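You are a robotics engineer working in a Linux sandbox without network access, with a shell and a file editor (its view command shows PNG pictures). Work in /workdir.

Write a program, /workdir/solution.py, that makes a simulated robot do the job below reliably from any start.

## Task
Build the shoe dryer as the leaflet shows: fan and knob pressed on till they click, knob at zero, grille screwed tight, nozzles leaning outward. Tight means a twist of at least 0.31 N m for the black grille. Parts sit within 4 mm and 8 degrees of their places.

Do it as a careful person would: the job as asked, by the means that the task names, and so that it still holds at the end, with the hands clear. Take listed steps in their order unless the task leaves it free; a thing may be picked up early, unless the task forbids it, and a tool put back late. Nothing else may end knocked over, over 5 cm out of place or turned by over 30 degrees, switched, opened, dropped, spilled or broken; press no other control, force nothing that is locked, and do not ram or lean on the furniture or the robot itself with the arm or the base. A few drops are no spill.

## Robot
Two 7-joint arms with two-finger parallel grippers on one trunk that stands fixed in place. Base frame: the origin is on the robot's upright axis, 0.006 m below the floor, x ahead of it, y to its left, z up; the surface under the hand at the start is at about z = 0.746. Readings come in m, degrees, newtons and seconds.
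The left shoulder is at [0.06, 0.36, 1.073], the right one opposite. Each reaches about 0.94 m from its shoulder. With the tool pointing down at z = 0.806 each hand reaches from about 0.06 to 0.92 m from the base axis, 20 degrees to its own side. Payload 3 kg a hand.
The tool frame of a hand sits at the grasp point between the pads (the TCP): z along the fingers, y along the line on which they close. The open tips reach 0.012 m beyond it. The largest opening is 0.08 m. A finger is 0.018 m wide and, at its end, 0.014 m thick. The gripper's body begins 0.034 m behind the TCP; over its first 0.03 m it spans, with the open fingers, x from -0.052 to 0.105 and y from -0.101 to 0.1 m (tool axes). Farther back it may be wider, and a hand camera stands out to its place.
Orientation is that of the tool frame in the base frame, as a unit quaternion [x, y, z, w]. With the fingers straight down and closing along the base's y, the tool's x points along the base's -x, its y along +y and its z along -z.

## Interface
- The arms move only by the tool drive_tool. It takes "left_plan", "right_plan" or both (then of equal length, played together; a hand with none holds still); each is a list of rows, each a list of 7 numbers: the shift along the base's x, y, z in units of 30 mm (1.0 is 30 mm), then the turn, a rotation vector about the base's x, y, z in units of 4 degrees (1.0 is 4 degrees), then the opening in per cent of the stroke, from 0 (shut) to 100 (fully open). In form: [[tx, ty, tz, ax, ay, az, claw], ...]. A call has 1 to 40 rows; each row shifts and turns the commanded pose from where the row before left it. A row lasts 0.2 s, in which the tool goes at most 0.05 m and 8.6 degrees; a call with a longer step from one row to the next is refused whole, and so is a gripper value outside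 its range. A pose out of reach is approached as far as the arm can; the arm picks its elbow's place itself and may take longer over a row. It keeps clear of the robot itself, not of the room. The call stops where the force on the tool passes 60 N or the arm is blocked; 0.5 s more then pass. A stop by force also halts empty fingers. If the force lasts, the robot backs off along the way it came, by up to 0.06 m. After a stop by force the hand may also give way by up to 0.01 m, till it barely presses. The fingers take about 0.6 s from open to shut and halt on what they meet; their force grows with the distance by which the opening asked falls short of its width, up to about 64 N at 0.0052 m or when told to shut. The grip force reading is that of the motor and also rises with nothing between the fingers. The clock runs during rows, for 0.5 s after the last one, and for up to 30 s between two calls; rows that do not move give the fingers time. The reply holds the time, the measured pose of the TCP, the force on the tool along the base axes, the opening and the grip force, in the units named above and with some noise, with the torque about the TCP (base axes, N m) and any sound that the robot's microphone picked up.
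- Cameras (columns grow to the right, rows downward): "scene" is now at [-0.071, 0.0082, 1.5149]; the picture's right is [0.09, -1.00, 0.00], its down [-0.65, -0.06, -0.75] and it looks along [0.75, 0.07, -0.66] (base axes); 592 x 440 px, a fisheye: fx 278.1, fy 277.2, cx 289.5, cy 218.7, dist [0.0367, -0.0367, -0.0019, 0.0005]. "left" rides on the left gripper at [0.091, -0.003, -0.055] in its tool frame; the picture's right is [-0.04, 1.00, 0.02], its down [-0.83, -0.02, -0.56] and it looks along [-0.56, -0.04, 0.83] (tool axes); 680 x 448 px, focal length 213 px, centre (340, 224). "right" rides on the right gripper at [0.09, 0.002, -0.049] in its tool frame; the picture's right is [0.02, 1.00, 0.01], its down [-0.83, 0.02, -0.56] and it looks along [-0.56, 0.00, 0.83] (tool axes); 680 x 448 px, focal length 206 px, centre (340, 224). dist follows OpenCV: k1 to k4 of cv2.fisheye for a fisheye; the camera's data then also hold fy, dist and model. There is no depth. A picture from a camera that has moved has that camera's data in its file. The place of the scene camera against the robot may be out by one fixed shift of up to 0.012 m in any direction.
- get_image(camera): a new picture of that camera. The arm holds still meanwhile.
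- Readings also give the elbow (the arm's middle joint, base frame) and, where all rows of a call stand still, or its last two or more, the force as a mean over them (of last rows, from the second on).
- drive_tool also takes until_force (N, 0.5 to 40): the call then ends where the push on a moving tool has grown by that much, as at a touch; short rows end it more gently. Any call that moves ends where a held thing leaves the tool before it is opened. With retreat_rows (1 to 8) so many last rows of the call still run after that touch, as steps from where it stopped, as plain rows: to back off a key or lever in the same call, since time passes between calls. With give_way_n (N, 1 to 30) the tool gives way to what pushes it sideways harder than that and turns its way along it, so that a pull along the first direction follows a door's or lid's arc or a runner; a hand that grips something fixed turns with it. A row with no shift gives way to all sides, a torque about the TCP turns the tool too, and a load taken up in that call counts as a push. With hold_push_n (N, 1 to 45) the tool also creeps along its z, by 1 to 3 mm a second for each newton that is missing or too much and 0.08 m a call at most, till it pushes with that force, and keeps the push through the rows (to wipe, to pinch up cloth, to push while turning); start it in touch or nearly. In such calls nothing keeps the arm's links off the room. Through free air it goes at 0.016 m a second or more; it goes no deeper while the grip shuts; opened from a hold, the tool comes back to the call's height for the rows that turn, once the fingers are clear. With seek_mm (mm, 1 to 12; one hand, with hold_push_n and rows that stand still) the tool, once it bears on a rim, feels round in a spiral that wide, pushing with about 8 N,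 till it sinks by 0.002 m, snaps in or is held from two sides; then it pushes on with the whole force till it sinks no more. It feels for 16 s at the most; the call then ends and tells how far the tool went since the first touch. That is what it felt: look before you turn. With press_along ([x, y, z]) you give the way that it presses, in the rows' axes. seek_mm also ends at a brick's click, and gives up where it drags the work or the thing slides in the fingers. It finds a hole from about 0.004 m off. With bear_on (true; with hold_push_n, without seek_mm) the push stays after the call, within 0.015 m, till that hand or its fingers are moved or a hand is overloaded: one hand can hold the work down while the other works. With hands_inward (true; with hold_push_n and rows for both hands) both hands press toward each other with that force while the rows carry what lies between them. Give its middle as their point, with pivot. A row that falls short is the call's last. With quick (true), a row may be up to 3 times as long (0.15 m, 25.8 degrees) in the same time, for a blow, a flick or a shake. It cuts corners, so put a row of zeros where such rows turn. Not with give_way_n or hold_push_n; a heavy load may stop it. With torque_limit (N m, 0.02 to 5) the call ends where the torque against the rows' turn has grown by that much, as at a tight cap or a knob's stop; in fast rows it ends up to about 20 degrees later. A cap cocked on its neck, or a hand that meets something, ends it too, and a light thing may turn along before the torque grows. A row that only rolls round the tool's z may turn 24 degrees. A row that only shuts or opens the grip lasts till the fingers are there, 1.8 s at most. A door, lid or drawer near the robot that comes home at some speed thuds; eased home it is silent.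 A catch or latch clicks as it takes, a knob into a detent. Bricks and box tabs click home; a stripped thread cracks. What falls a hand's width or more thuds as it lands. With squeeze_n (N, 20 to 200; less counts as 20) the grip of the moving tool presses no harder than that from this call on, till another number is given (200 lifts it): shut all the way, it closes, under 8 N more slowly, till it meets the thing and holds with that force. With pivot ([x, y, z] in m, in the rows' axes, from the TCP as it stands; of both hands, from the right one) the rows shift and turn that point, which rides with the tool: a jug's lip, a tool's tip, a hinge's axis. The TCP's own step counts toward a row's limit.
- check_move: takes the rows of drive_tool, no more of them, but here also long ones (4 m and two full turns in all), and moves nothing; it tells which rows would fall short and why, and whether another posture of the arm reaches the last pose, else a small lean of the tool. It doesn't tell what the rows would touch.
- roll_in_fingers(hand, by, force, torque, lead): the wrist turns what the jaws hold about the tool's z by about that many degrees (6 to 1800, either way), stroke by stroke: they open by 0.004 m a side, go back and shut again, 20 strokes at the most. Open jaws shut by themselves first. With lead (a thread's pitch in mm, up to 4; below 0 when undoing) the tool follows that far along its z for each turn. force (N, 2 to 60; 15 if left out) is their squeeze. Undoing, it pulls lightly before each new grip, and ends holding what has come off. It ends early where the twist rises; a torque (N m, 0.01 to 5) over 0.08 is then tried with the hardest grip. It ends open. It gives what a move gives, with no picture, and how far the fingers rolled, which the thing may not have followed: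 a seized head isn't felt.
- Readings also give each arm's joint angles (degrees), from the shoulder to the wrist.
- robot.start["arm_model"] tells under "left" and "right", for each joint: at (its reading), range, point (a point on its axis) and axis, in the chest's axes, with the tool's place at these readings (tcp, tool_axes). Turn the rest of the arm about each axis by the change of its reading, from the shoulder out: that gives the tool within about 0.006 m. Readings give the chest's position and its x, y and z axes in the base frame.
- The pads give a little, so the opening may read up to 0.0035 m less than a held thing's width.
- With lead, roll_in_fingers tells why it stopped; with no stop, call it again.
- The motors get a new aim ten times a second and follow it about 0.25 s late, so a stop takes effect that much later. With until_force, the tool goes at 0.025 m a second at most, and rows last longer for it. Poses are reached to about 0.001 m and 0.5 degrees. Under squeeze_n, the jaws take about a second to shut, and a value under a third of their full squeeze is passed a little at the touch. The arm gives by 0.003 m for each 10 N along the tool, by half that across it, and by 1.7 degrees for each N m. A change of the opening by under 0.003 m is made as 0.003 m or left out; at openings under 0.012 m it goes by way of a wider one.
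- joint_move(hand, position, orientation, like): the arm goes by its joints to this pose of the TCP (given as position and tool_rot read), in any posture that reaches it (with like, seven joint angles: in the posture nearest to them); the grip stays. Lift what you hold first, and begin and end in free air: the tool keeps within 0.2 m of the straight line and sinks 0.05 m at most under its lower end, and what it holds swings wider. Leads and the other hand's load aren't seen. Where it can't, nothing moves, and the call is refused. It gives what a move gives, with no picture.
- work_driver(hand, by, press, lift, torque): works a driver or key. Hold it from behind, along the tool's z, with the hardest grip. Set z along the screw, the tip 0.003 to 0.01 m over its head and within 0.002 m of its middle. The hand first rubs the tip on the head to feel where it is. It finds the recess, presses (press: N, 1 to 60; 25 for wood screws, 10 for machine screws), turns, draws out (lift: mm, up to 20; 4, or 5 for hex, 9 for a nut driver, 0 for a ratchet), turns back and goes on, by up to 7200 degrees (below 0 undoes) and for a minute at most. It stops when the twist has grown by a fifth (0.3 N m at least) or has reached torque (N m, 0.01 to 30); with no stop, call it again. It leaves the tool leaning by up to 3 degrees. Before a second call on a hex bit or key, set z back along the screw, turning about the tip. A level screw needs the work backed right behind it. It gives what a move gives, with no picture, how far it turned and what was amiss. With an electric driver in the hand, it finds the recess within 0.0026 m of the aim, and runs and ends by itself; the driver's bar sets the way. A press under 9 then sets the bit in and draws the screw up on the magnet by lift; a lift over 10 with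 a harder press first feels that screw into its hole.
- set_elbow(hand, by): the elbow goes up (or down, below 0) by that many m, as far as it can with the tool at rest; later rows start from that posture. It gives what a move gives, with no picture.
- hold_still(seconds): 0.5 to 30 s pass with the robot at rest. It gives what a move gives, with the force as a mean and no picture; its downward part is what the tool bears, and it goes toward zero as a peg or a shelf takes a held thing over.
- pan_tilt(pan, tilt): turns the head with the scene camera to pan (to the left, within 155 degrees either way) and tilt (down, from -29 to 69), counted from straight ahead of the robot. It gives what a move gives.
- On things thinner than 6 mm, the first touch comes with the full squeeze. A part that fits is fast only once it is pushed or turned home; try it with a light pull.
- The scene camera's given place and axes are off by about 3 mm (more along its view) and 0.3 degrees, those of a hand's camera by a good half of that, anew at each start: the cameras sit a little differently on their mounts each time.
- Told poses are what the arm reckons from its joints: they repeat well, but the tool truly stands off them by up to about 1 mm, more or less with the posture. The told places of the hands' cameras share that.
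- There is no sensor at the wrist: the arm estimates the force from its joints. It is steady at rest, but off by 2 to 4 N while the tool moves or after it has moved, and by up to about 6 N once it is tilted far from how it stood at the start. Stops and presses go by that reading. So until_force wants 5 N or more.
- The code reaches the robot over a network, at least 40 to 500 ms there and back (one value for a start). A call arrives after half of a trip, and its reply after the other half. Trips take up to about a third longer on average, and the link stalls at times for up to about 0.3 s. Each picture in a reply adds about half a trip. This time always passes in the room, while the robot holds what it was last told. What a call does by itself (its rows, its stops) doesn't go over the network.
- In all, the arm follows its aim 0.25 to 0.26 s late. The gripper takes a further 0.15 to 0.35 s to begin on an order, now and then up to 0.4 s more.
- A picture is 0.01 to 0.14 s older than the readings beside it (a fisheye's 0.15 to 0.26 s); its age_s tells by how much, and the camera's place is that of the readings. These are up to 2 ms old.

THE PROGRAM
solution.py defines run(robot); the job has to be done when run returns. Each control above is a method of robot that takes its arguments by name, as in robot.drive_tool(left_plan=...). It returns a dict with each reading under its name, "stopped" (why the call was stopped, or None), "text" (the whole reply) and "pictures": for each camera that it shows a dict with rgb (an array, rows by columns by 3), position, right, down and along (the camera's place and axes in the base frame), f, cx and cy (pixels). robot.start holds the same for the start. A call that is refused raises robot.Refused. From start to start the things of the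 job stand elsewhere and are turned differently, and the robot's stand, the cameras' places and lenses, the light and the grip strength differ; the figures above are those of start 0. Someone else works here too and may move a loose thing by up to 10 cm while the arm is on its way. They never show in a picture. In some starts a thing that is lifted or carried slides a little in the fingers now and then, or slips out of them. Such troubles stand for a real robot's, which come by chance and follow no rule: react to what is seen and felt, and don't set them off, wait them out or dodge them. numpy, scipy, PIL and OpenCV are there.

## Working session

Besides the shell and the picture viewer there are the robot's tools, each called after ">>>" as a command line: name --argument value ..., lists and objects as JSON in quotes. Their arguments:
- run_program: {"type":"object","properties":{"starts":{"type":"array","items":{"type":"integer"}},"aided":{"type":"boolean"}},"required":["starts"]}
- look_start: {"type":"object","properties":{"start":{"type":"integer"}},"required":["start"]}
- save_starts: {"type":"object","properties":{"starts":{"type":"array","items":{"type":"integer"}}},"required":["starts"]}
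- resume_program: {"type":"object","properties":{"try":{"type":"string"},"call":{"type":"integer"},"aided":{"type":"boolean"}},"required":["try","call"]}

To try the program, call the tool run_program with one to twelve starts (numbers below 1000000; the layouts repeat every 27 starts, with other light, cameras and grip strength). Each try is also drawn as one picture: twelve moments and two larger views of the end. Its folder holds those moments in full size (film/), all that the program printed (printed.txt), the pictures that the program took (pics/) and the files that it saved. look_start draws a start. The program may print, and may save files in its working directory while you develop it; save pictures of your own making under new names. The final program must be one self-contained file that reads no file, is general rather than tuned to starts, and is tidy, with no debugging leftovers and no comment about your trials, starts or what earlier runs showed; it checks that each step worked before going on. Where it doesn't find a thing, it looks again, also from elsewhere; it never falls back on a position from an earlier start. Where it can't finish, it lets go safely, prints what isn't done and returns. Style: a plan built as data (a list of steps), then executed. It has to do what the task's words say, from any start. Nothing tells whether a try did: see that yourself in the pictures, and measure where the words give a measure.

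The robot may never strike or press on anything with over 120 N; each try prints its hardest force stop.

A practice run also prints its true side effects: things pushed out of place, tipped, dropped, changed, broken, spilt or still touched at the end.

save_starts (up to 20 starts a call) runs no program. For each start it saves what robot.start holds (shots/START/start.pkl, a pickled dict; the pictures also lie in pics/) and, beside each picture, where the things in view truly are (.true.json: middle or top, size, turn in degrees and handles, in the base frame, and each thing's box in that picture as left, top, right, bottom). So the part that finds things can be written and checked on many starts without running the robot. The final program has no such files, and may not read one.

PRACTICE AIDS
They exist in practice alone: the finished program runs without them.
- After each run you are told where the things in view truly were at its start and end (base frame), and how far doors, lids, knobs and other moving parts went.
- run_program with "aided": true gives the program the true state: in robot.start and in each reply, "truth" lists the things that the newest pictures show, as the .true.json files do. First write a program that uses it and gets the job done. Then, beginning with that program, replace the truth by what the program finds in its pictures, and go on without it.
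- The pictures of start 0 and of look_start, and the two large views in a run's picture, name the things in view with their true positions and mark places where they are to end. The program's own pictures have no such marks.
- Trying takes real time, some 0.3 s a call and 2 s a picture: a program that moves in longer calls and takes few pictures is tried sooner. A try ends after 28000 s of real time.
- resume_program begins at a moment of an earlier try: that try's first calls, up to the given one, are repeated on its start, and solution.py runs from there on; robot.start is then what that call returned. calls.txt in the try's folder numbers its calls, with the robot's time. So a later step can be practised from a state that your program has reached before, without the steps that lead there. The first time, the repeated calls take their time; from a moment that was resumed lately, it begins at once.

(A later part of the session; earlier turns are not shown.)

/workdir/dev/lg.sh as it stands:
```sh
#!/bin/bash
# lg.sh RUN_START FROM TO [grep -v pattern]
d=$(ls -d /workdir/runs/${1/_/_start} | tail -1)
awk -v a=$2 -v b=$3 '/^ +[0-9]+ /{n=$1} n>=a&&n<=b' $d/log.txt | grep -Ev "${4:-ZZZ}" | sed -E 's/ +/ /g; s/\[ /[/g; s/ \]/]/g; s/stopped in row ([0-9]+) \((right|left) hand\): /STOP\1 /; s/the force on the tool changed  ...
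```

```bash
cd /workdir/dev; grep -A2 'LOAD\|!!\|== STEP\|ROUTE' ../runs/035_start1/log.txt | grep 'LOAD\|!!\|== STEP\|held\|ROUTE' | sed -E 's/ +/ /g' | cut -c1-130; python3 t7.py 20
```

```text
== STEP second low nozzle 0 call 638 t 0 cpu 1
 ROUTE nozzle [892.3 445.3 795.5] pick left g522 lean48 insert left g522 lean48
 LOAD 6.4 stays 0.03 nozzle STUCK foot 8.5 [('noz', 40)]
 LOAD 6.0 stays 0.06 nozzle STUCK foot 8.5 [('noz', 33)]
 held nozzle 0.35 0.37 [ 0. -0.1 -0. -0. -0. -0.2] err [-1. 4.5 7.8] yaw -7 tilt 16.0/2
!! second low nozzle: the part is not yet off its peg
== STEP second low nozzle 1 call 668 t 992.2 cpu 13
 ROUTE nozzle [894.5 431.4 796.2] pick left g522 lean48 insert left g522 lean48
 LOAD 5.7 stays 0.14 nozzle STUCK foot 9.0 [('noz', 41)]
 LOAD 6.3 stays 0.00 nozzle STUCK foot 9.0 [('noz', 53)]
 held nozzle 0.37 0.54 [-3.9 0.6 2.7 -0.5 -6.3 0.6] err [-0.6 -0.6 1.4] yaw -1 tilt 5.7/5
 LOAD 6.8 stays 0.00 nozzle STUCK foot 9.0 [('noz', 52)]
 held nozzle 0.5 0.56 [-0.3 -0.1 0. 0.1 -0. 0.1] err [-2. -1. 1.1] yaw -2 tilt 6.5/5
 LOAD 5.5 stays 0.00 nozzle STUCK foot 9.0 [('noz', 51)]
 held nozzle 0.5 0.56 [-2.1 0.2 2.1 -0.2 -3.5 0.1] err [-2.3 -1.6 0.7] yaw -0 tilt 8.9/5
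 LOAD 5.8 stays 0.00 nozzle STUCK foot 9.0 [('noz', 49)]
 held nozzle 0.56 0.57 [ 0.1 -0. 0. 0. 0. 0. ] err [-3. -1.3 0.2] yaw -1 tilt 8.7/5
!! second low nozzle: the part is not yet off its peg
== STEP second low nozzle 2 call 752 t 1278.3 cpu 17
 ROUTE nozzle [894. 427.6 797.9] pick left g522 lean48 insert left g522 lean48
!! second low nozzle: the fingers did not close on the part
== STEP second low nozzle 3 call 783 t 1327.0 cpu 20
 ROUTE nozzle [904.8 403.5 798.3] pick left g522 lean48 insert left g522 lean48
 LOAD 4.5 stays 0.15 nozzle STUCK foot 10.7 [('noz', 41)]
 LOAD 5.6 stays 0.00 nozzle STUCK foot 10.7 [('noz', 54)]
 held nozzle 0.46 0.55 [-2.4 0. 1.8 0.2 -3.8 0.9] err [-2.1 -1.4 0.1] yaw -0 tilt 8.8/6
 LOAD 3.7 stays 0.00 nozzle STUCK foot 10.7 [('noz', 52)]
 held nozzle 0.56 0.58 [-0. -0. 0.1 0.1 -0. 0.1] err [-2.1 -0.7 0.5] yaw -1 tilt 9.2/6
 LOAD 2.5 stays 0.58 nozzle free foot 10.7 [('noz', 21)]
 held nozzle 0.56 0.58 [0.2 0. 0.1 0.1 0. 0.2] err [-2.9 -1. 0.1] yaw 1 tilt 10.4/7
!! The shoe dryer is built.
!! time 1625.7 cpu 29
20 second cartridge [615.   91.  792.3]
  seat
     left above 6048 clear 372 reach 3552 fing 300 body 1260 both 264 arm 264 wall 264
     right above 6048 clear 372 reach 3480 fing 300 body 1416 both 300 arm 300 wall 300
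   [910. -77. 775.] 8.0 inf
     left above 252 clear 141 reach 0 fing 0 body 0 both 0 arm 0 wall 0
     right above 252 clear 141 reach 5 fing 5 body 2 both 2 arm 0 wall 0
```

```bash
cd /workdir/dev; W=130 ./lg.sh 035_1 650 668 'img'; echo ...; W=130 ./lg.sh 035_1 744 752 'img|held'; echo ...; W=130 ./lg.sh 035_1 774 786 'img'
```

```text
 held nozzle 0.47 0.54 [0.4 -0.9 0.2 0.4 -0. -0.8] err [0.1 -1.1 0.5] yaw 3 tilt 0.6/0
 651 t928 L lifts_alone/reach/drive 3 [-0. 0. 16.1] -> [892.5 456.3 831.4] F [2.4 1.9 -6.6] Tz -0.18 w22.6 E32
 held nozzle 0.38 0.56 [-0.4 0.4 0. 0.2 -0. 0.2] err [0.1 -1.1 0.6] yaw 1 tilt 0.7/3
 LOAD 6.4 stays 0.03 nozzle STUCK foot 8.5 [('noz', 40)]
 654 t931 L work_off/reach/drive 1 [0. -0.2 -3.9] -> [892.2 456.2 828.] F [2.6 2.1 -4.1] Tz -0.23 w22.6 E30
 655 t940 L pick/work_off/drive 40 [-3.5 0.4 -0.4] -> [888.8 457. 828.2] F [1.8 0.9 -3.2] Tz 0.18 w17.2 E36
 656 t949 L pick/work_off/drive 40 [-0.8 0.1 -0.] -> [888. 456.9 829.] F [4.6 1.7 -2.3] Tz 0.31 w17.2 E36
 657 t958 L pick/work_off/drive 40 [3.5 -0.5 0.1] -> [891.5 455.7 829.] F [2.3 -0.5 -2.5] Tz 0.34 w17.2 E30
 658 t966 L pick/work_off/drive 40 [3.5 -0.5 0.1] -> [895. 455.7 828.9] F [1.7 0.9 -0.6] Tz 0.07 w17.2 E23
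 659 t975 L pick/work_off/drive 40 [2.9 -0.4 0.1] -> [897.9 454.7 829.2] F [1.3 1.3 -2.6] Tz -0.2 w17.2 E20
 660 t983 L pick/work_off/drive 36 [-5.5 0.8 0.1] -> [892.5 456.5 829.1] F [0.9 0.2 -1.6] Tz -0.06 w16.8 E30
 held nozzle 0.18 0.33 [14.6 0.9 -2.4 -0.1 15.4 0.3] err [-3.1 4. 7.6] yaw -5 tilt 12.3/1
 662 t984 L lifts_alone/reach/drive 3 [0.1 0.5 17.2] -> [893.4 456.6 845.6] F [3.5 0.9 -3.7] Tz 0.19 w16.4 E29
 held nozzle 0.17 0.35 [2.5 -0.5 5. -0.1 3.6 -0.7] err [-1.1 4.5 7.7] yaw -7 tilt 15.9/2
 LOAD 6.0 stays 0.06 nozzle STUCK foot 8.5 [('noz', 33)]
 held nozzle 0.35 0.37 [0. -0.1 -0. -0. -0. -0.2] err [-1. 4.5 7.8] yaw -7 tilt 16.0/2
 666 t989 L pick/work_off/drive 11 [-0.2 -0.8 -31.1] until_force=10 -> [892.6 456.2 834.3] F [2.9 1.6 -1.5] Tz -0.05 w15.2 E29 STO
 667 t990 L release/lift_off/grip 1 [0. 0. 0.] -> [892.5 455.9 834.5] F [2.3 0.7 0.] Tz -0.01 w25.4 E30
 668 t992 L release/lift_off/drive 6 [5.1 34. 49.9] -> [897.4 490.6 884.1] F [3.6 0.4 0.] Tz -0.09 w25.4 E24
!! second low nozzle: the part is not yet off its peg
== STEP second low nozzle 1 call 668 t 992.2 cpu 13
...
 744 t1268 L pick/work_off/drive 39 [-4.3 0.9 0.1] -> [894.7 442. 828.6] F [2.7 2.9 -6.9] Tz -0.14 w21.8 E8
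 746 t1270 L lifts_alone/reach/drive 3 [0.3 -0. 16.7] -> [894.8 442.8 845.6] F [3. 1.8 -6.4] Tz -0.24 w21.8 E9
 LOAD 5.8 stays 0.00 nozzle STUCK foot 9.0 [('noz', 49)]
 750 t1275 L pick/work_off/drive 10 [-0.3 0.1 -29.5] until_force=10 -> [894.4 442. 820.4] F [3.2 0.7 -1.8] Tz -0.02 w21.8 E8 STOP1
 751 t1276 L release/lift_off/grip 1 [0. 0. 0.] -> [894.4 442.2 820.4] F [2.2 1.1 0.8] Tz 0.0 w32.0 E7
 752 t1278 L release/lift_off/drive 7 [9. 42.1 59.7] -> [903.4 483.5 879.3] F [1.2 1. -0.8] Tz 0.04 w32.0 E8
!! second low nozzle: the part is not yet off its peg
== STEP second low nozzle 2 call 752 t 1278.3 cpu 17
...
 774 t1314 L approach/travel/drive 5 [22.4 93.9 -44.6] -> [894.6 481.1 900.4] F [1.7 0.8 -0.5] Tz 0.06 w29.3 E15
 775 t1315 L travel/reach/drive 1 [-0.1 0.1 -18.9] -> [894.6 481.7 881.4] F [2.6 0.8 0.3] Tz -0.11 w29.3 E14
 follow nozzle 0.39 [0.7 -1.5 -0.4 -0.3 -0. -1.2] err [-0.1 -2.7 0.4] yaw 2 tilt 0.3/2 
 777 t1317 L approach/reach/drive 2 [1.2 -12.8 -17.7] -> [895.2 468.7 863.7] F [1.7 1.4 -0.4] Tz -0.05 w29.3 E13
 778 t1320 L approach/lower/drive 12 [-2. -31.9 -45.2] until_force=6 -> [893.1 436.7 817.5] F [2. 3. 1.7] Tz 0.02 w29.3 E9
 short -0.6
 follow nozzle 0.42 [1.1 -0.3 -0.4 -0.3 0. -1.6] err [1.4 -2.8 -0.] yaw 1 tilt 0.6/2 
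 780 t1321 L take_hold/reach/drive 1 [1.8 0. -0.4] -> [894.6 436.4 817.2] F [0.6 1.5 -0.3] Tz 0.29 w29.3 E8
 782 t1325 L take_hold/close_on/grip 1 [0. 0. 0.] -> [894.4 436.1 816.8] F [0.3 -0.5 -0.7] Tz 0.22 w23.0 E8
 783 t1327 L take_hold/close_on/grip 1 [0. 0. 0.] -> [894.8 436.2 816.4] F [2.5 1. 0.4] Tz -0.06 w28.9 E8
!! second low nozzle: the fingers did not close on the part
== STEP second low nozzle 3 call 783 t 1327.0 cpu 20
 784 t1329 L fly/travel/drive 6 [-0. -0.3 143.] -> [894.5 436. 959.2] F [1.9 1.5 -1.] Tz -0.01 w28.9 E16
 785 t1330 L fly/travel/drive 2 [-43.8 -16.6 0.2] -> [850.6 419.7 960.1] F [1.6 0.7 0.] Tz -0.01 w28.9 E20
 786 t1332 L fly/travel/drive 4 [-98.2 -16.2 103.8] -> [752.6 402.8 1063.8] F [2. 0.9 -0.3] Tz 0.08 w28.9 E24
```

```bash
cd /workdir; wc -l src/*.py; cat dev/build.sh; cat src/p1.py
```

```text
  310 src/p1.py
  358 src/p2.py
  258 src/p3.py
  775 src/p4.py
 1701 total
#!/bin/sh
cd /workdir; cat src/p[0-9].py > dev/main.py
if [ "$1" = final ]; then cp dev/main.py solution.py; elif [ -n "$1" ]; then cat dev/main.py dev/hook.py > solution.py; [ "$1" != hook ] && cat dev/$1.py >> solution.py; fi; true
"""Builds the shoe dryer of the leaflet.

Every thing is found by fitting its shape to the pictures of the hand cameras. For each step of PLAN a grip is
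chosen that suits both where the part lies and where it goes, if need be by way of the table or the other hand.
Lengths are in mm, angles in degrees, and poses are 4 x 4 matrices in the robot's base frame.
"""
from dataclasses import dataclass
from functools import cached_property, reduce
from itertools import product

import cv2
import numpy as np
from numpy.linalg import inv, norm
from scipy.spatial import ConvexHull, cKDTree
from scipy.spatial.transform import Rotation


# ------------------------------------------------------------------------------------------------------ the plan

@dataclass(frozen=True)
class Step:
    name: str
    kind: str
    seat: tuple           # the middle of the part's underside on the dryer's base, whose dial is at -y
    depth: float          # how far the part slides in before it sits
    turns: tuple          # the turns on the base that are all as the leaflet shows
    finish: str = "rest"  # rest, click or screw
    onto: str = None      # the step whose part carries this one, where that is not the base


ANY_TURN = tuple(range(0, 360, 15))
PLAN = [
    Step("fan", "fan", (0, 0, 30.4), 10.7, ANY_TURN, "click"),
    Step("filter", "filter", (0, 0, 60), 9.3, ANY_TURN),
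    Step("grille", "grille", (0, 0, 61), 8.3, ANY_TURN, "screw"),
    Step("knob", "knob", (0, -83, 60.5), 8.7, (0,), "click"),
    Step("first cartridge", "cartridge", (-86, 0, 26), 34, ANY_TURN),
    Step("second cartridge", "cartridge", (86, 0, 26), 34, ANY_TURN),
    Step("first long duct", "long duct", (-86, 76, 60), 22, (0, 180)),
    Step("second long duct", "long duct", (86, 76, 60), 22, (0, 180)),
    Step("first high nozzle", "nozzle", (86, 76, 180), 20, (0,), onto="second long duct"),
    Step("second high nozzle", "nozzle", (-86, 76, 180), 20, (180,), onto="first long duct"),
    Step("first short duct", "short duct", (-86, -76, 60), 22, (0, 180)),
    Step("second short duct", "short duct", (86, -76, 60), 22, (0, 180)),
    Step("first low nozzle", "nozzle", (86, -76, 120), 20, (0,), onto="second short duct"),
    Step("second low nozzle", "nozzle", (-86, -76, 120), 20, (180,), onto="first short duct"),
]


class Setback(Exception):
    """Something did not go as planned: the step has to look again and start over."""


# ------------------------------------------------------------------------------------------------------ geometry

RANDOM = np.random.default_rng(0)


def frame(change):
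    """Poses from rows of three shifts and a rotation vector."""
    change = np.asarray(change, float)
    pose = np.tile(np.eye(4), change.shape[:-1] + (1, 1))
    turned = Rotation.from_rotvec(change[..., 3:].reshape(-1, 3), degrees=True).as_matrix()
    pose[..., :3, :3] = turned.reshape(change.shape[:-1] + (3, 3))
    pose[..., :3, 3] = change[..., :3]
    return pose


def shift(x=0, y=0, z=0):
    return frame(np.stack(np.broadcast_arrays(x, y, z, 0, 0, 0), -1))


def turn(x=0, y=0, z=0):
    return frame(np.stack(np.broadcast_arrays(0, 0, 0, x, y, z), -1))


def moved(pose, points):
    return points @ np.swapaxes(pose[..., :3, :3], -1, -2) + pose[..., None, :3, 3]


def way(start, end):
    """The shift and the rotation vector, in base axes, that lead from one pose to another."""
    turned = Rotation.from_matrix(end[..., :3, :3] @ np.swapaxes(start[..., :3, :3], -1, -2))
    return np.concatenate([(end - start)[..., :3, 3], turned.as_rotvec(degrees=True)], -1)


def nudged(pose, change):
    """The pose after a shift and a turn about its own origin, both in base axes."""
    origin = shift(*np.moveaxis(pose[..., :3, 3], -1, 0))
    return origin @ frame(change) @ inv(origin) @ pose


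def angle(a, b):
    return np.degrees(np.arccos(np.clip((a * b).sum(-1), -1, 1)))


def lattice(*axes):
    return np.stack(np.meshgrid(*axes, indexing="ij"), -1).reshape(-1, len(axes)).astype(float)


def circle(radius, z, count=32):
    around = np.arange(count) * 2 * np.pi / count
    radius *= 1 + (np.pi / count) ** 2 / 3
    return np.stack([radius * np.cos(around), radius * np.sin(around), np.full(count, z)], 1)


def octagon(a, b, cut, z):
    half = np.array([(a, b - cut, z), (a - cut, b, z), (cut - a, b, z), (-a, b - cut, z)])
    return np.concatenate([half, half * (-1, -1, 1)])


def oblong(x0, x1, y0, y1, z):
    return np.array([(x1, y1, z), (x0, y1, z), (x0, y0, z), (x1, y0, z)], float)


def rounded(a, b, radius, z):
    ring = np.tile(circle(radius, z, 36), (2, 1))
    middles = oblong(radius - a, a - radius, radius - b, b - radius, 0)
    return np.concatenate([ring[9 * k:9 * k + 10] + middle for k, middle in enumerate(middles)])


def loft(rings, closed=True):
    """The triangles of a skin over rings of equally many points."""
    rings = np.array(rings, float)
    after = np.roll(rings, -1, 1)
    faces = [np.stack(corners, 2).reshape(-1, 3, 3)
             for corners in ((rings[:-1], after[:-1], after[1:]), (rings[:-1], after[1:], rings[1:]))]
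    return np.concatenate(faces + ([patch(rings[0, ::-1]), patch(rings[-1])] if closed else []))


def patch(ring):
    return np.stack(np.broadcast_arrays(ring[0], ring[1:-1], ring[2:]), 1)


def lathe(profile, count=32, closed=True):
    return loft([circle(radius, z, count) for radius, z in profile], closed)


def tube(outer, inner, z0, z1):
    return loft([octagon(*size, z) for size, z in ((inner, z1), (inner, z0), (outer, z0), (outer, z1), (inner, z1))],
                closed=False)


def block(x0, x1, y0, y1, z0, z1):
    return loft([oblong(x0, x1, y0, y1, z) for z in (z0, z1)])


def scatter(faces, density):
    """Points strewn over triangles, so many to the square mm."""
    area = norm(np.cross(faces[:, 1] - faces[:, 0], faces[:, 2] - faces[:, 0]), axis=1) / 2
    chosen = RANDOM.choice(len(faces), int(area.sum() * density), p=area / area.sum())
    return np.einsum("nk,nkj->nj", RANDOM.dirichlet((1, 1, 1), len(chosen)), faces[chosen])


# ---------------------------------------------------------------------------------------------------- the things

def base_faces():
    body = [rounded(120, 110, 12, 3), rounded(120, 110, 12, 60), circle(43, 60, 40), circle(43, 26, 40)]
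    socket = tube((23, 18, 8), (19.4, 14.4, 6), 60, 82)
    return [loft(body), patch(circle(16, 30, 20)), lathe([(3, 60), (3, 68.5)], 12) + (0, -83, 0),
            lathe([(49.3, 60), (49.3, 69.3), (46.5, 69.3), (46.5, 60)], 40, closed=False),
            *(socket + (x, y, 0) for x, y in product((-86, 86), (-76, 76))),
            *(patch(circle(13.4, 60, 24)) + (x, 0, 0) for x in (-86, 86))]


def leaflet_faces():
    return [moved(turn(y=-60), block(0, 322, -210, 210, 0, 0.5))]


def fan_faces():
    blade = loft([[(39, 4.3, z), (26.6, -1, z), (26.6, -2.6, z), (39, 2.7, z)] for z in (2, 14)])
    return [lathe([(40, 0), (40, 2), (9, 2), (9, 27)]), *(moved(turn(z=a), blade) for a in range(0, 360, 30))]


def filter_faces():
    return [lathe([(45.6, 0), (45.6, 4)], 40), patch(circle(42, 4, 40)), lathe([(8, 4), (8, 15)], 20)]


def grille_faces():
    hoops = [lathe([(a, z), (b, z), (b, 21), (a, 21), (a, z)], 36, closed=False)
             for a, b, z in ((50.4, 53, 0), (40, 42, 19), (31, 33, 19), (22, 24, 19))]
    spokes = [moved(turn(z=a), block(13, 51, -1.2, 1.2, 19, 21)) for a in range(0, 360, 30)]
    return [lathe([(14, 19), (14, 21)], 20), block(-21, 21, -6.2, 6.2, 21, 34), *hoops, *spokes]


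def knob_faces():
    return [lathe([(13.7, 0), (13.7, 15), (13.3, 16.7)]), patch(oblong(-1.2, 1.2, 2, 12.5, 17.5))]


def cartridge_faces():
    return [lathe([(12.5, 0.2), (12.8, 2), (12.8, 48), (12.5, 49.8)])]


def duct_faces(length):
    return [tube((19, 14, 6.2), (16, 11, 4.4), 0, length)]


def nozzle_faces():
    sections = [(-0.4, 22, 0, 22.9, 17.6), (0.9, 33, 6, 20.2, 17.8), (4.4, 43.9, 14, 17.3, 18.8),
                (10.6, 55.7, 24, 13.2, 21.2), (19.7, 68.6, 32, 11.2, 22.9), (29.7, 81.5, 36, 9.3, 23),
                (39.2, 92.1, 38, 7, 21.3), (44.4, 98.6, 40, 6, 15.9), (45.9, 101.9, 40, 3, 10.5)]
    ring = circle(1, 0, 20).round(9)
    ring = np.sign(ring) * abs(ring / ring.max()) ** 0.51
    mouth, collar = (19.4, 14.4, 6), (22.5, 17.5, 7.8)
    return [loft([octagon(*mouth, 19.5), octagon(*mouth, 0), octagon(*collar, 0), octagon(*collar, 22)]),
            loft([moved(shift(x, 0, z) @ turn(y=lean), ring * (a, b, 0)) for x, z, lean, a, b in sections])]


@dataclass(frozen=True)
class Kind:
    """A thing at its nominal size. Turns are rotation vectors."""
    colour: str
    faces: list
    rests: tuple = ((0, 0, 0),)  # the turns in which it lies on a table
    alike: tuple = ()            # turns that leave its outline much the same
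    marks: tuple = ()            # light points, dark points and the turns that they alone tell apart
    holds: tuple = ()            # middle of the hold, width, how far the fingertips pass it, turns of the jaws, poorness
    swing: float = 180           # how far it may stand turned, either way
    reversible: bool = False     # whether either end may go in
    hollow: bool = False         # whether it may stand on a peg


def spun(*angles, lean=0):
    return tuple(tuple(way(np.eye(4), turn(y=lean) @ turn(z=a))[3:]) for a in angles)


def duct_kind(colour, length):
    places = ((length - 18, 12, 0), (18, 12, 0), (length - 12, 6, 0.4), (12, 6, 0.4), (length / 2, 6, 0.3))
    return Kind(colour, duct_faces(length), (UPRIGHT, (90, 0, 0), (0, 90, 0)), spun(45, 90, 135),
                reversible=True, hollow=True,
                holds=tuple(((0, 0, z), width, beyond, spun(a, a + 180), poorness + a / 400)
                            for (z, beyond, poorness), (width, a) in product(places, ((28, 0), (38, 90)))))


UPRIGHT, OVERTURNED = (0, 0, 0), (180, 0, 0)
ACROSS, ALL_ROUND = spun(0, 180), spun(*range(0, 360, 30))
LABELS = np.concatenate([lattice((-3, -1, 1, 3), (-2, 0, 2), 60) + at for at in ((0, -63, 0), (-27, -81, 0), (27, -81, 0))])
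POINTER = lattice((-0.3, 0.3), range(5, 12), 17)
KINDS = {
    "base": Kind("grey", base_faces(), alike=spun(90), marks=(LABELS, LABELS * (1, -1, 1), spun(180)),
                 holds=tuple(((x, y, 74), 36, 8, ACROSS, 0) for x, y in product((-86, 86), (-76, 76)))),
    "leaflet": Kind("paper", leaflet_faces(), swing=30),
    "nozzle": Kind("teal", nozzle_faces(), (UPRIGHT, UPRIGHT, (0, -131, 0), (0, 75, 0), (87, 0, 0), (-87, 0, 0)),
                   hollow=True,
                   holds=(((25, 0, 76), 46, 12, ACROSS, 0), ((31, 0, 83), 46, 5, ACROSS, 1), ((17, 0, 65), 45, 7, ACROSS, 0.7),
                          ((0.5, 0, 28), 35.4, 12, ACROSS, 0), ((0, 0, 12), 35, 8, ACROSS, 0.5),
                          ((0, 0, 12), 45, 8, spun(90, 270), 0.5), ((22, 0, 71.5), 21.5, 8, spun(90, 270, lean=35), 1.5),
                          *(((27, y, 78), 19.6, 6, spun(a, lean=36), 2.5) for y, a in product((-8, 8), (90, 270))))),
    "filter": Kind("blue", filter_faces(), holds=(((0, 0, 11), 16, 4.5, ALL_ROUND, 0),)),
    "knob": Kind("orange", knob_faces(), marks=(POINTER, POINTER * (12, 1, 1), spun(*range(10, 360, 10))),
                 holds=(((0, 0, 11), 28, 6, ALL_ROUND, 0),)),
    "fan": Kind("white", fan_faces(), holds=(((0, 0, 21.5), 18, 5.5, ALL_ROUND, 0),)),
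    "long duct": duct_kind("white", 140),
    "grille": Kind("black", grille_faces(), (UPRIGHT, OVERTURNED), spun(30, 60, 90, 120, 150),
                   holds=(((0, 0, 29), 12.4, 5.5, ACROSS, 0),)),
    "short duct": duct_kind("black", 80),
    "cartridge": Kind("yellow", cartridge_faces(), (UPRIGHT, (90, 0, 0), OVERTURNED),
                      marks=(np.vstack([circle(5, 50), circle(11, 50)]), circle(8.1, 50, 64), (OVERTURNED,)),
                      holds=(*(((0, 0, z), 25.6, 6, ALL_ROUND, 0) for z in (43, 8)),
                             ((0, 0, 25), 49.6, 6, ((90, 0, 0), (-90, 0, 0)), 0.5))),
}


class Shape:
    """A kind of thing at the size of this kit, with its edges and points on and around it."""

    def __init__(self, name, scale):
        self.name, self.kind, self.scale = name, KINDS[name], scale
        self.faces = np.concatenate(self.kind.faces) * scale
        normals = np.cross(self.faces[:, 1] - self.faces[:, 0], self.faces[:, 2] - self.faces[:, 0])
        normals /= norm(normals, axis=1, keepdims=True) + 1e-12
        sides = {}
        for face, normal in zip(self.faces.round(4).tolist(), normals):
            for k in range(3):
                sides.setdefault(tuple(sorted((tuple(face[k]), tuple(face[k - 1])))), []).append(normal)
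        flanks = np.array([(pair[0], pair[-1]) for pair in sides.values()])
        flat = np.where([len(pair) > 1 for pair in sides.values()], flanks.prod(1).sum(1), 0)
        bent = flat < 0.9999
        self.edges, self.flanks, self.sharp = np.array(list(sides))[bent], flanks[bent], flat[bent] < 0.8
        hull = ConvexHull(np.unique(self.faces.reshape(-1, 3), axis=0))
        self.corners = hull.points[hull.vertices]
        self.middle = (hull.min_bound + hull.max_bound) / 2
        self.radius = norm(self.corners - self.middle, axis=1).max()
        self.skin = scatter(self.faces, min(1.0, 60 / self.radius))
        rim = max(5.0, self.radius / 10)
        near = RANDOM.uniform(hull.min_bound - 2 * rim, hull.max_bound + 2 * rim, (2000, 3))
        outside = (near @ hull.equations[:, :3].T + hull.equations[:, 3]).max(1)
        self.halo = near[abs(outside - 1.2 * rim) < 0.6 * rim][:90]
        self.core = self.middle + 0.92 * (self.skin[:70] - self.middle)

    def about_middle(self, change):
        return shift(*self.middle) @ change @ shift(*-self.middle)


@dataclass(eq=False)
class Thing:
    shape: Shape
    pose: np.ndarray

    @property
    def middle(self):
        return moved(self.pose, self.shape.middle)[0]

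    @property
    def foot(self):
        return moved(self.pose, self.shape.corners)[:, 2].min()

    @property
    def top(self):
        return moved(self.pose, self.shape.corners)[:, 2].max()
```

```bash
cd /workdir; cat src/p3.py
```

```text
# ------------------------------------------------------------------------------------------------------ the arms

SIDE = {"left": 1, "right": -1}
OTHER = {"left": "right", "right": "left"}
DOWN = turn(y=180)
UPPER_ARM, FOREARM, WRIST = (82.5, 0, 316), (-82.5, 0, 384), (-88, 0, 207)
# Joints 1, 2, 4, 5, 6 and 7, all counted right-handed; joint 3 stays at zero. The limits keep clear of singular postures.
LIMITS = {"left": np.array([(-95, -60, 36, -150, 15, -112), (95, 92, 165, 150, 165, 202)]),
          "right": np.array([(-95, -60, 36, -150, 15, -202), (95, 92, 165, 150, 165, 112)])}
# Boxes in the tool frame: a finger from its pad outward; the body, the camera and the wrist.
FINGER = np.array([((-9, 0, -7), (9, 14, 12)), ((-10, 3, -20), (10, 20, -7)), ((-11, 9, -34), (11, 27, -18))])
BODY = np.array([((-21, -101, -60), (21, 101, -34)), ((-31, -102, -100), (31, 102, -55)),
                 ((-52, -17, -78), (-21, 17, -35)), ((21, -10, -100), (76, 10, -48)), ((76, -22, -85), (106, 22, -39)),
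                 ((-46, -46, -260), (46, 46, -100))])
PLATE = np.array([((-45, 60, -180), (45, 120, 40))])  # the forearm's inner side, in the frame of joint 5


def shoulder(hand):
    return np.array([60, 360 * SIDE[hand], 1073])


def parked(hand, home):
    """Where a hand waits while the other one works on a base that stands at home."""
    return shift(340, SIDE[hand] * (310 + max(0, SIDE[hand] * home[1, 3])), 1090) @ DOWN


def links(hand, joints):
    """The frames of the elbow, the wrist and the tool."""
    q = np.moveaxis(joints, -1, 0)
    elbow = shift(*shoulder(hand)) @ turn(z=q[0]) @ turn(y=q[1]) @ shift(*UPPER_ARM)
    wrist = elbow @ turn(y=q[2]) @ shift(*FOREARM)
    return elbow, wrist, wrist @ turn(z=q[3]) @ turn(y=q[4]) @ shift(*WRIST) @ turn(z=q[5])


def posture(hand, poses):
    """Joint angles that bring the tool to these poses, or as near as may be, and the strain: infinite out of reach."""
    upper, fore, along = norm(UPPER_ARM), norm(FOREARM), poses[..., :3, 2]
    upper_slant, fore_slant = (np.arctan2(link[0], link[2]) for link in (UPPER_ARM, FOREARM))
    low, high = LIMITS[hand]
    flange = poses[..., :3, 3] - WRIST[2] * along - shoulder(hand)
    wrist = flange * 0.87
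    for _ in range(12):
        span = norm(wrist, axis=-1)
        bend = np.arccos(np.clip((span ** 2 - upper ** 2 - fore ** 2) / (2 * upper * fore), -1, 0.99))
        swing = np.arctan2(wrist[..., 1], wrist[..., 0])
        lift = np.arccos(wrist[..., 2] / span) - np.arctan2(fore * np.sin(bend), upper + fore * np.cos(bend))
        pitch = lift + bend - fore_slant
        forearm = np.stack([np.sin(pitch) * np.cos(swing), np.sin(pitch) * np.sin(swing), np.cos(pitch)], -1)
        aside = forearm - (forearm * along).sum(-1, keepdims=True) * along
        miss = flange + WRIST[0] * aside / (norm(aside, axis=-1, keepdims=True) + 1e-9) - wrist
        wrist = wrist + 0.8 * miss
    hinge = np.stack([-np.sin(swing), np.cos(swing), 0 * swing], -1)
    rest = np.stack([np.cross(hinge, forearm), hinge, forearm], -2) @ poses[..., :3, :3]
    joints = np.degrees(np.stack([swing, lift - upper_slant, bend + upper_slant - fore_slant,
                                  np.arctan2(rest[..., 1, 2], rest[..., 0, 2]), np.arccos(np.clip(rest[..., 2, 2], -1, 1)),
                                  np.arctan2(rest[..., 2, 1], -rest[..., 2, 0])], -1))
    middle = (low + high) / 2
    joints = (joints - middle + 180) % 360 - 180 + middle
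    room = np.minimum(joints - low, high - joints)
    strain = (ramp(room, 25, 0) ** 2).sum(-1) + 0.002 * abs(joints[..., 5]) + 0.003 * abs(joints[..., 3])
    return joints, np.where((room.min(-1) > 0) & (norm(miss, axis=-1) < 1), strain, np.inf)


def box_points(boxes, spacing):
    points = []
    for low, high in boxes:
        grid = lattice(*(np.linspace(a, b, int(np.ceil((b - a) / spacing)) + 1) for a, b in zip(low, high)))
        points.append(grid[((grid == low) | (grid == high)).sum(1) > 1])
    return np.concatenate(points)


FINGER_POINTS, BODY_POINTS, PLATE_POINTS = box_points(FINGER, 10), box_points(BODY, 22), box_points(PLATE, 45)


def finger_points(opening):
    one = FINGER_POINTS + np.multiply.outer(opening, (0, 0.5, 0))[..., None, :]
    return np.concatenate([one, one * (1, -1, 1)], -2)


def raised(tool, height):
    """The tool so much higher, by the way that leaves alone what is between its open pads."""
    up = (0, 0, 1) - tool[..., :3, 1] * tool[..., 2:3, 1]
    return shift(*(height * up / np.maximum(up[..., 2:], 0.5)).T) @ tool


def gaps_to_gripper(points, opening):
    """How near points in the tool frame come to the fingers and to the rest of the gripper."""
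    def gap(boxes, spots):
        return np.min([np.maximum(low - spots, spots - high).max(-1).min(-1) for low, high in boxes], 0)

    folded = points.copy()
    folded[..., 1] = abs(points[..., 1]) - opening / 2
    return gap(FINGER, folded), gap(BODY, points)


class Terrain:
    """The height of the table and of the things on it, as maps widened by several margins."""
    CORNER, CELL, SIZE = np.array([0, -900]), 2, (700, 1000)

    def __init__(self, things, table, bumps=(), home=np.eye(4)):
        self.home = home
        heights = np.full(self.SIZE, table, np.float32)
        for points in [*(moved(thing.pose, thing.shape.skin) for thing in things), *bumps]:
            np.maximum.at(heights, self.cells(points), points[:, 2])
        self.maps = {margin: cv2.dilate(heights, cv2.getStructuringElement(cv2.MORPH_ELLIPSE, (margin + 1,) * 2))
                     for margin in (2, 6, 12, 24)}
        self.maps[60] = cv2.dilate(self.maps[24], np.ones((31, 31)))

    def cells(self, points):
        return tuple(np.clip(((points[..., k] - self.CORNER[k]) / self.CELL).astype(int), 0, self.SIZE[k] - 1) for k in (0, 1))

    def headroom(self, points, margin):
        return (points[..., 2] - self.maps[margin][self.cells(points)]).min(-1)

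    def arm_headroom(self, hand, joints):
        wrist = links(hand, joints)[1]
        plate = moved(wrist @ turn(z=joints[..., 3]), PLATE_POINTS * (1, -SIDE[hand], 1))
        return np.minimum(self.headroom(moved(wrist, -np.linspace(0, FOREARM, 9)), 60) - 65, self.headroom(plate, 24) - 12)

    def has_room(self, hand, joints):
        """Whether the wrist keeps off the other hand and within the table's width, beyond which the room is not known."""
        _, wrist, tool = links(hand, joints)
        points = np.stack([link[..., :3, 3] for link in (wrist, tool @ shift(z=-WRIST[2]))], -2)
        apart = norm(points - parked(OTHER[hand], self.home)[:3, 3] - (0, 0, 70), axis=-1)
        return ((abs(moved(inv(self.home), points)[..., 1]) < 640) & (apart > 200)).all(-1)

    def cost(self, hand, poses, openings):
        """How awkward it is for the hand to stand at these poses with open fingers; infinite where it can't."""
        joints, cost = posture(hand, poses)
        for some in np.array_split(np.flatnonzero(cost < np.inf), len(poses) // 2000 + 1):
            if len(some):
                fingers, body = (np.hstack([moved(poses[some], points), moved(raised(poses[some], 25), points[..., ::3, :])])
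                                 for points in (finger_points(openings[some]), BODY_POINTS))
                free = ((self.headroom(fingers, 2) > 0.5) & (self.headroom(body, 6) > 3)
                        & (self.arm_headroom(hand, joints[some]) > 0) & self.has_room(hand, joints[some]))
                tight = (1.5 * ramp(self.headroom(fingers, 6), 2, 0) + 0.5 * ramp(self.headroom(fingers, 12), 2, 0)
                         + ramp(self.headroom(body, 12), 12, 3) + 0.5 * ramp(self.headroom(body, 24), 15, 3))
                cost[some] += np.where(free, tight + 3 * abs(poses[some, 2, 1]), np.inf)
        return cost

    def path(self, hand, start, goal, points):
        """Tool poses along which the joints go evenly, lifted to carry the points of the tool frame over everything."""
        first, last = posture(hand, np.array([start, goal]))[0]
        joints = np.linspace(first, last, int(max(abs(last - first) / (2, 2, 2, 5, 5, 8))) + 2)
        poses = links(hand, joints)[2]
        poses[0], poses[-1] = start, goal
        height = poses[:, 2, 3]
        lack = np.maximum(25 - self.headroom(moved(poses, points), 24), 10 - self.arm_headroom(hand, joints))
        needed = cv2.dilate(height + np.maximum(lack, 0), np.ones((3, 1)))[:, 0]
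        needed = np.minimum(np.maximum.accumulate(needed), np.maximum.accumulate(needed[::-1])[::-1])
        return within_reach(hand, shift(z=needed - height) @ poses)


def within_reach(hand, poses):
    """The poses, drawn in toward the shoulder where the arm is too short."""
    return links(hand, posture(hand, poses)[0])[2]


# ---------------------------------------------------------------------------------------------- grips and routes

class Grips:
    """All the ways to hold a shape: the tool's pose in the shape's frame, the width held and how poor a hold it is."""
    SLACK = 9

    def __init__(self, shape):
        found = []
        for place, width, beyond, turns, poorness in shape.kind.holds:
            for vector, tilt in product(turns, range(-170, 190, 10 if len(turns) > 2 else 5)):
                pose = shift(*np.multiply(place, shape.scale)) @ turn(*vector) @ turn(y=180 + tilt) @ shift(z=beyond - 12)
                fingers, body = gaps_to_gripper(moved(inv(pose), shape.skin[:1500]), width * shape.scale + 3)
                if fingers > -1 and body > 3:
                    lean = angle(pose[:3, 2], DOWN[:3, 2])
                    found.append((pose, width * shape.scale, poorness, (lean / 40) ** 2 + lean / 20 + max(0, pose[2, 0])))
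        self.poses, self.widths, self.poorness, self.askew = map(np.array, zip(*found))
        self.openings = self.widths + self.SLACK
        self.shape, self.clashes = shape, {}

    def costs(self, places, terrain, allowed):
        """The cost of each grip for each hand with the shape at each of these poses, where allowed(hand, tools)."""
        tools = np.asarray(places)[:, None] @ self.poses
        costs = np.full((len(places), 2, len(self.poses)), np.inf)
        for k, hand in enumerate(HANDS):
            place, grip = np.nonzero(allowed(hand, tools))
            costs[place, k, grip] = terrain.cost(hand, tools[place, grip], self.openings[grip])
        return costs

    def clash(self, taken):
        """For each grip, how much it is in the way of the other hand at the grip taken."""
        if taken not in self.clashes:
            others = inv(self.poses[taken]) @ self.poses
            tips, knuckles = gaps_to_gripper(moved(others, finger_points(self.openings)), self.openings[taken])
            bodies = np.min([knuckles, *gaps_to_gripper(moved(others, BODY_POINTS), self.openings[taken])], 0)
            self.clashes[taken] = np.where((tips > 6) & (bodies > 15), ramp(tips, 20, 6) + 2 * ramp(bodies, 45, 15), np.inf)
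        return self.clashes[taken]


def from_above(hand, tools):
    return (tools[..., 2, 2] < -0.25) & (abs(tools[..., 2, 1]) < 0.7)


def from_own_side(hand, tools):
    return (SIDE[hand] * tools[..., 1, 2] < -0.35) & (tools[..., 2, 2] < 0.1) & (tools[..., 0, 2] > -0.3)


@dataclass(frozen=True)
class Move:
    action: str        # pick, set_down, hand_over, insert or draw
    hand: str
    grip: int
    place: np.ndarray  # the part's pose


class Router:
    """Works back from a part's seats to the cheapest chain of moves that brings a loose part there."""

    def __init__(self, grips, action, seats, terrain):
        self.grips, self.terrain = grips, terrain
        costs = grips.costs(seats, terrain, from_above) + grips.askew + grips.poorness
        self.cost = costs.min(0)
        self.chain = {(h, g): [Move(action, HANDS[h], g, seats[s])] for (h, g), s in np.ndenumerate(costs.argmin(0))}

    def by_table(self, places, costs):
        """Yields the cost and the chain for each grip from which the part can be set down and picked anew."""
        onward = (costs + self.cost).reshape(len(places), -1).min(1)
        total = costs + onward[:, None, None] + 0.3 * self.grips.askew + 4
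        for (h, g), p in np.ndenumerate(total.argmin(0)):
            yield h, g, total[p, h, g], [Move("set_down", HANDS[h], g, places[p])]

    def by_air(self, places, costs):
        """Yields the cost and the chain for each grip from which the other hand can take the part."""
        for taker, hand in enumerate(HANDS):
            onward = costs[:, taker] + self.cost[taker]
            for taken in np.argsort(onward.min(0))[:40]:
                total = costs[:, 1 - taker] + onward[:, taken, None] + self.grips.clash(taken) + 5
                for g in np.flatnonzero(total.min(0) < np.inf):
                    p = total[:, g].argmin()
                    yield 1 - taker, g, total[p, g], [Move("hand_over", hand, taken, places[p]), *self.chain[taker, taken]]

    def extend(self, table, air):
        """Allows one more change of grip, at the given places and costs on the table and in the air."""
        for h, g, cost, chain in [*self.by_table(*table), *self.by_air(*air)]:
            if cost + self.grips.poorness[g] < self.cost[h, g]:
                self.cost[h, g], self.chain[h, g] = cost + self.grips.poorness[g], chain

    def route(self, parts, picks, on_table, in_air):
        """The part to take, of those with the costs picks, and its moves; None where there is no way."""
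        stations = None
        for limit in (6, 14, np.inf):
            total = picks + self.cost
            if total.min() < limit:
                p, h, g = np.unravel_index(total.argmin(), total.shape)
                return parts[p], [Move("pick", HANDS[h], g, parts[p].pose), *self.chain[h, g]]
            stations = stations or [(places, self.grips.costs(places, self.terrain, allowed))
                                    for places, allowed in ((on_table, from_above), (in_air, from_own_side))]
            self.extend(*stations)
        return None
```

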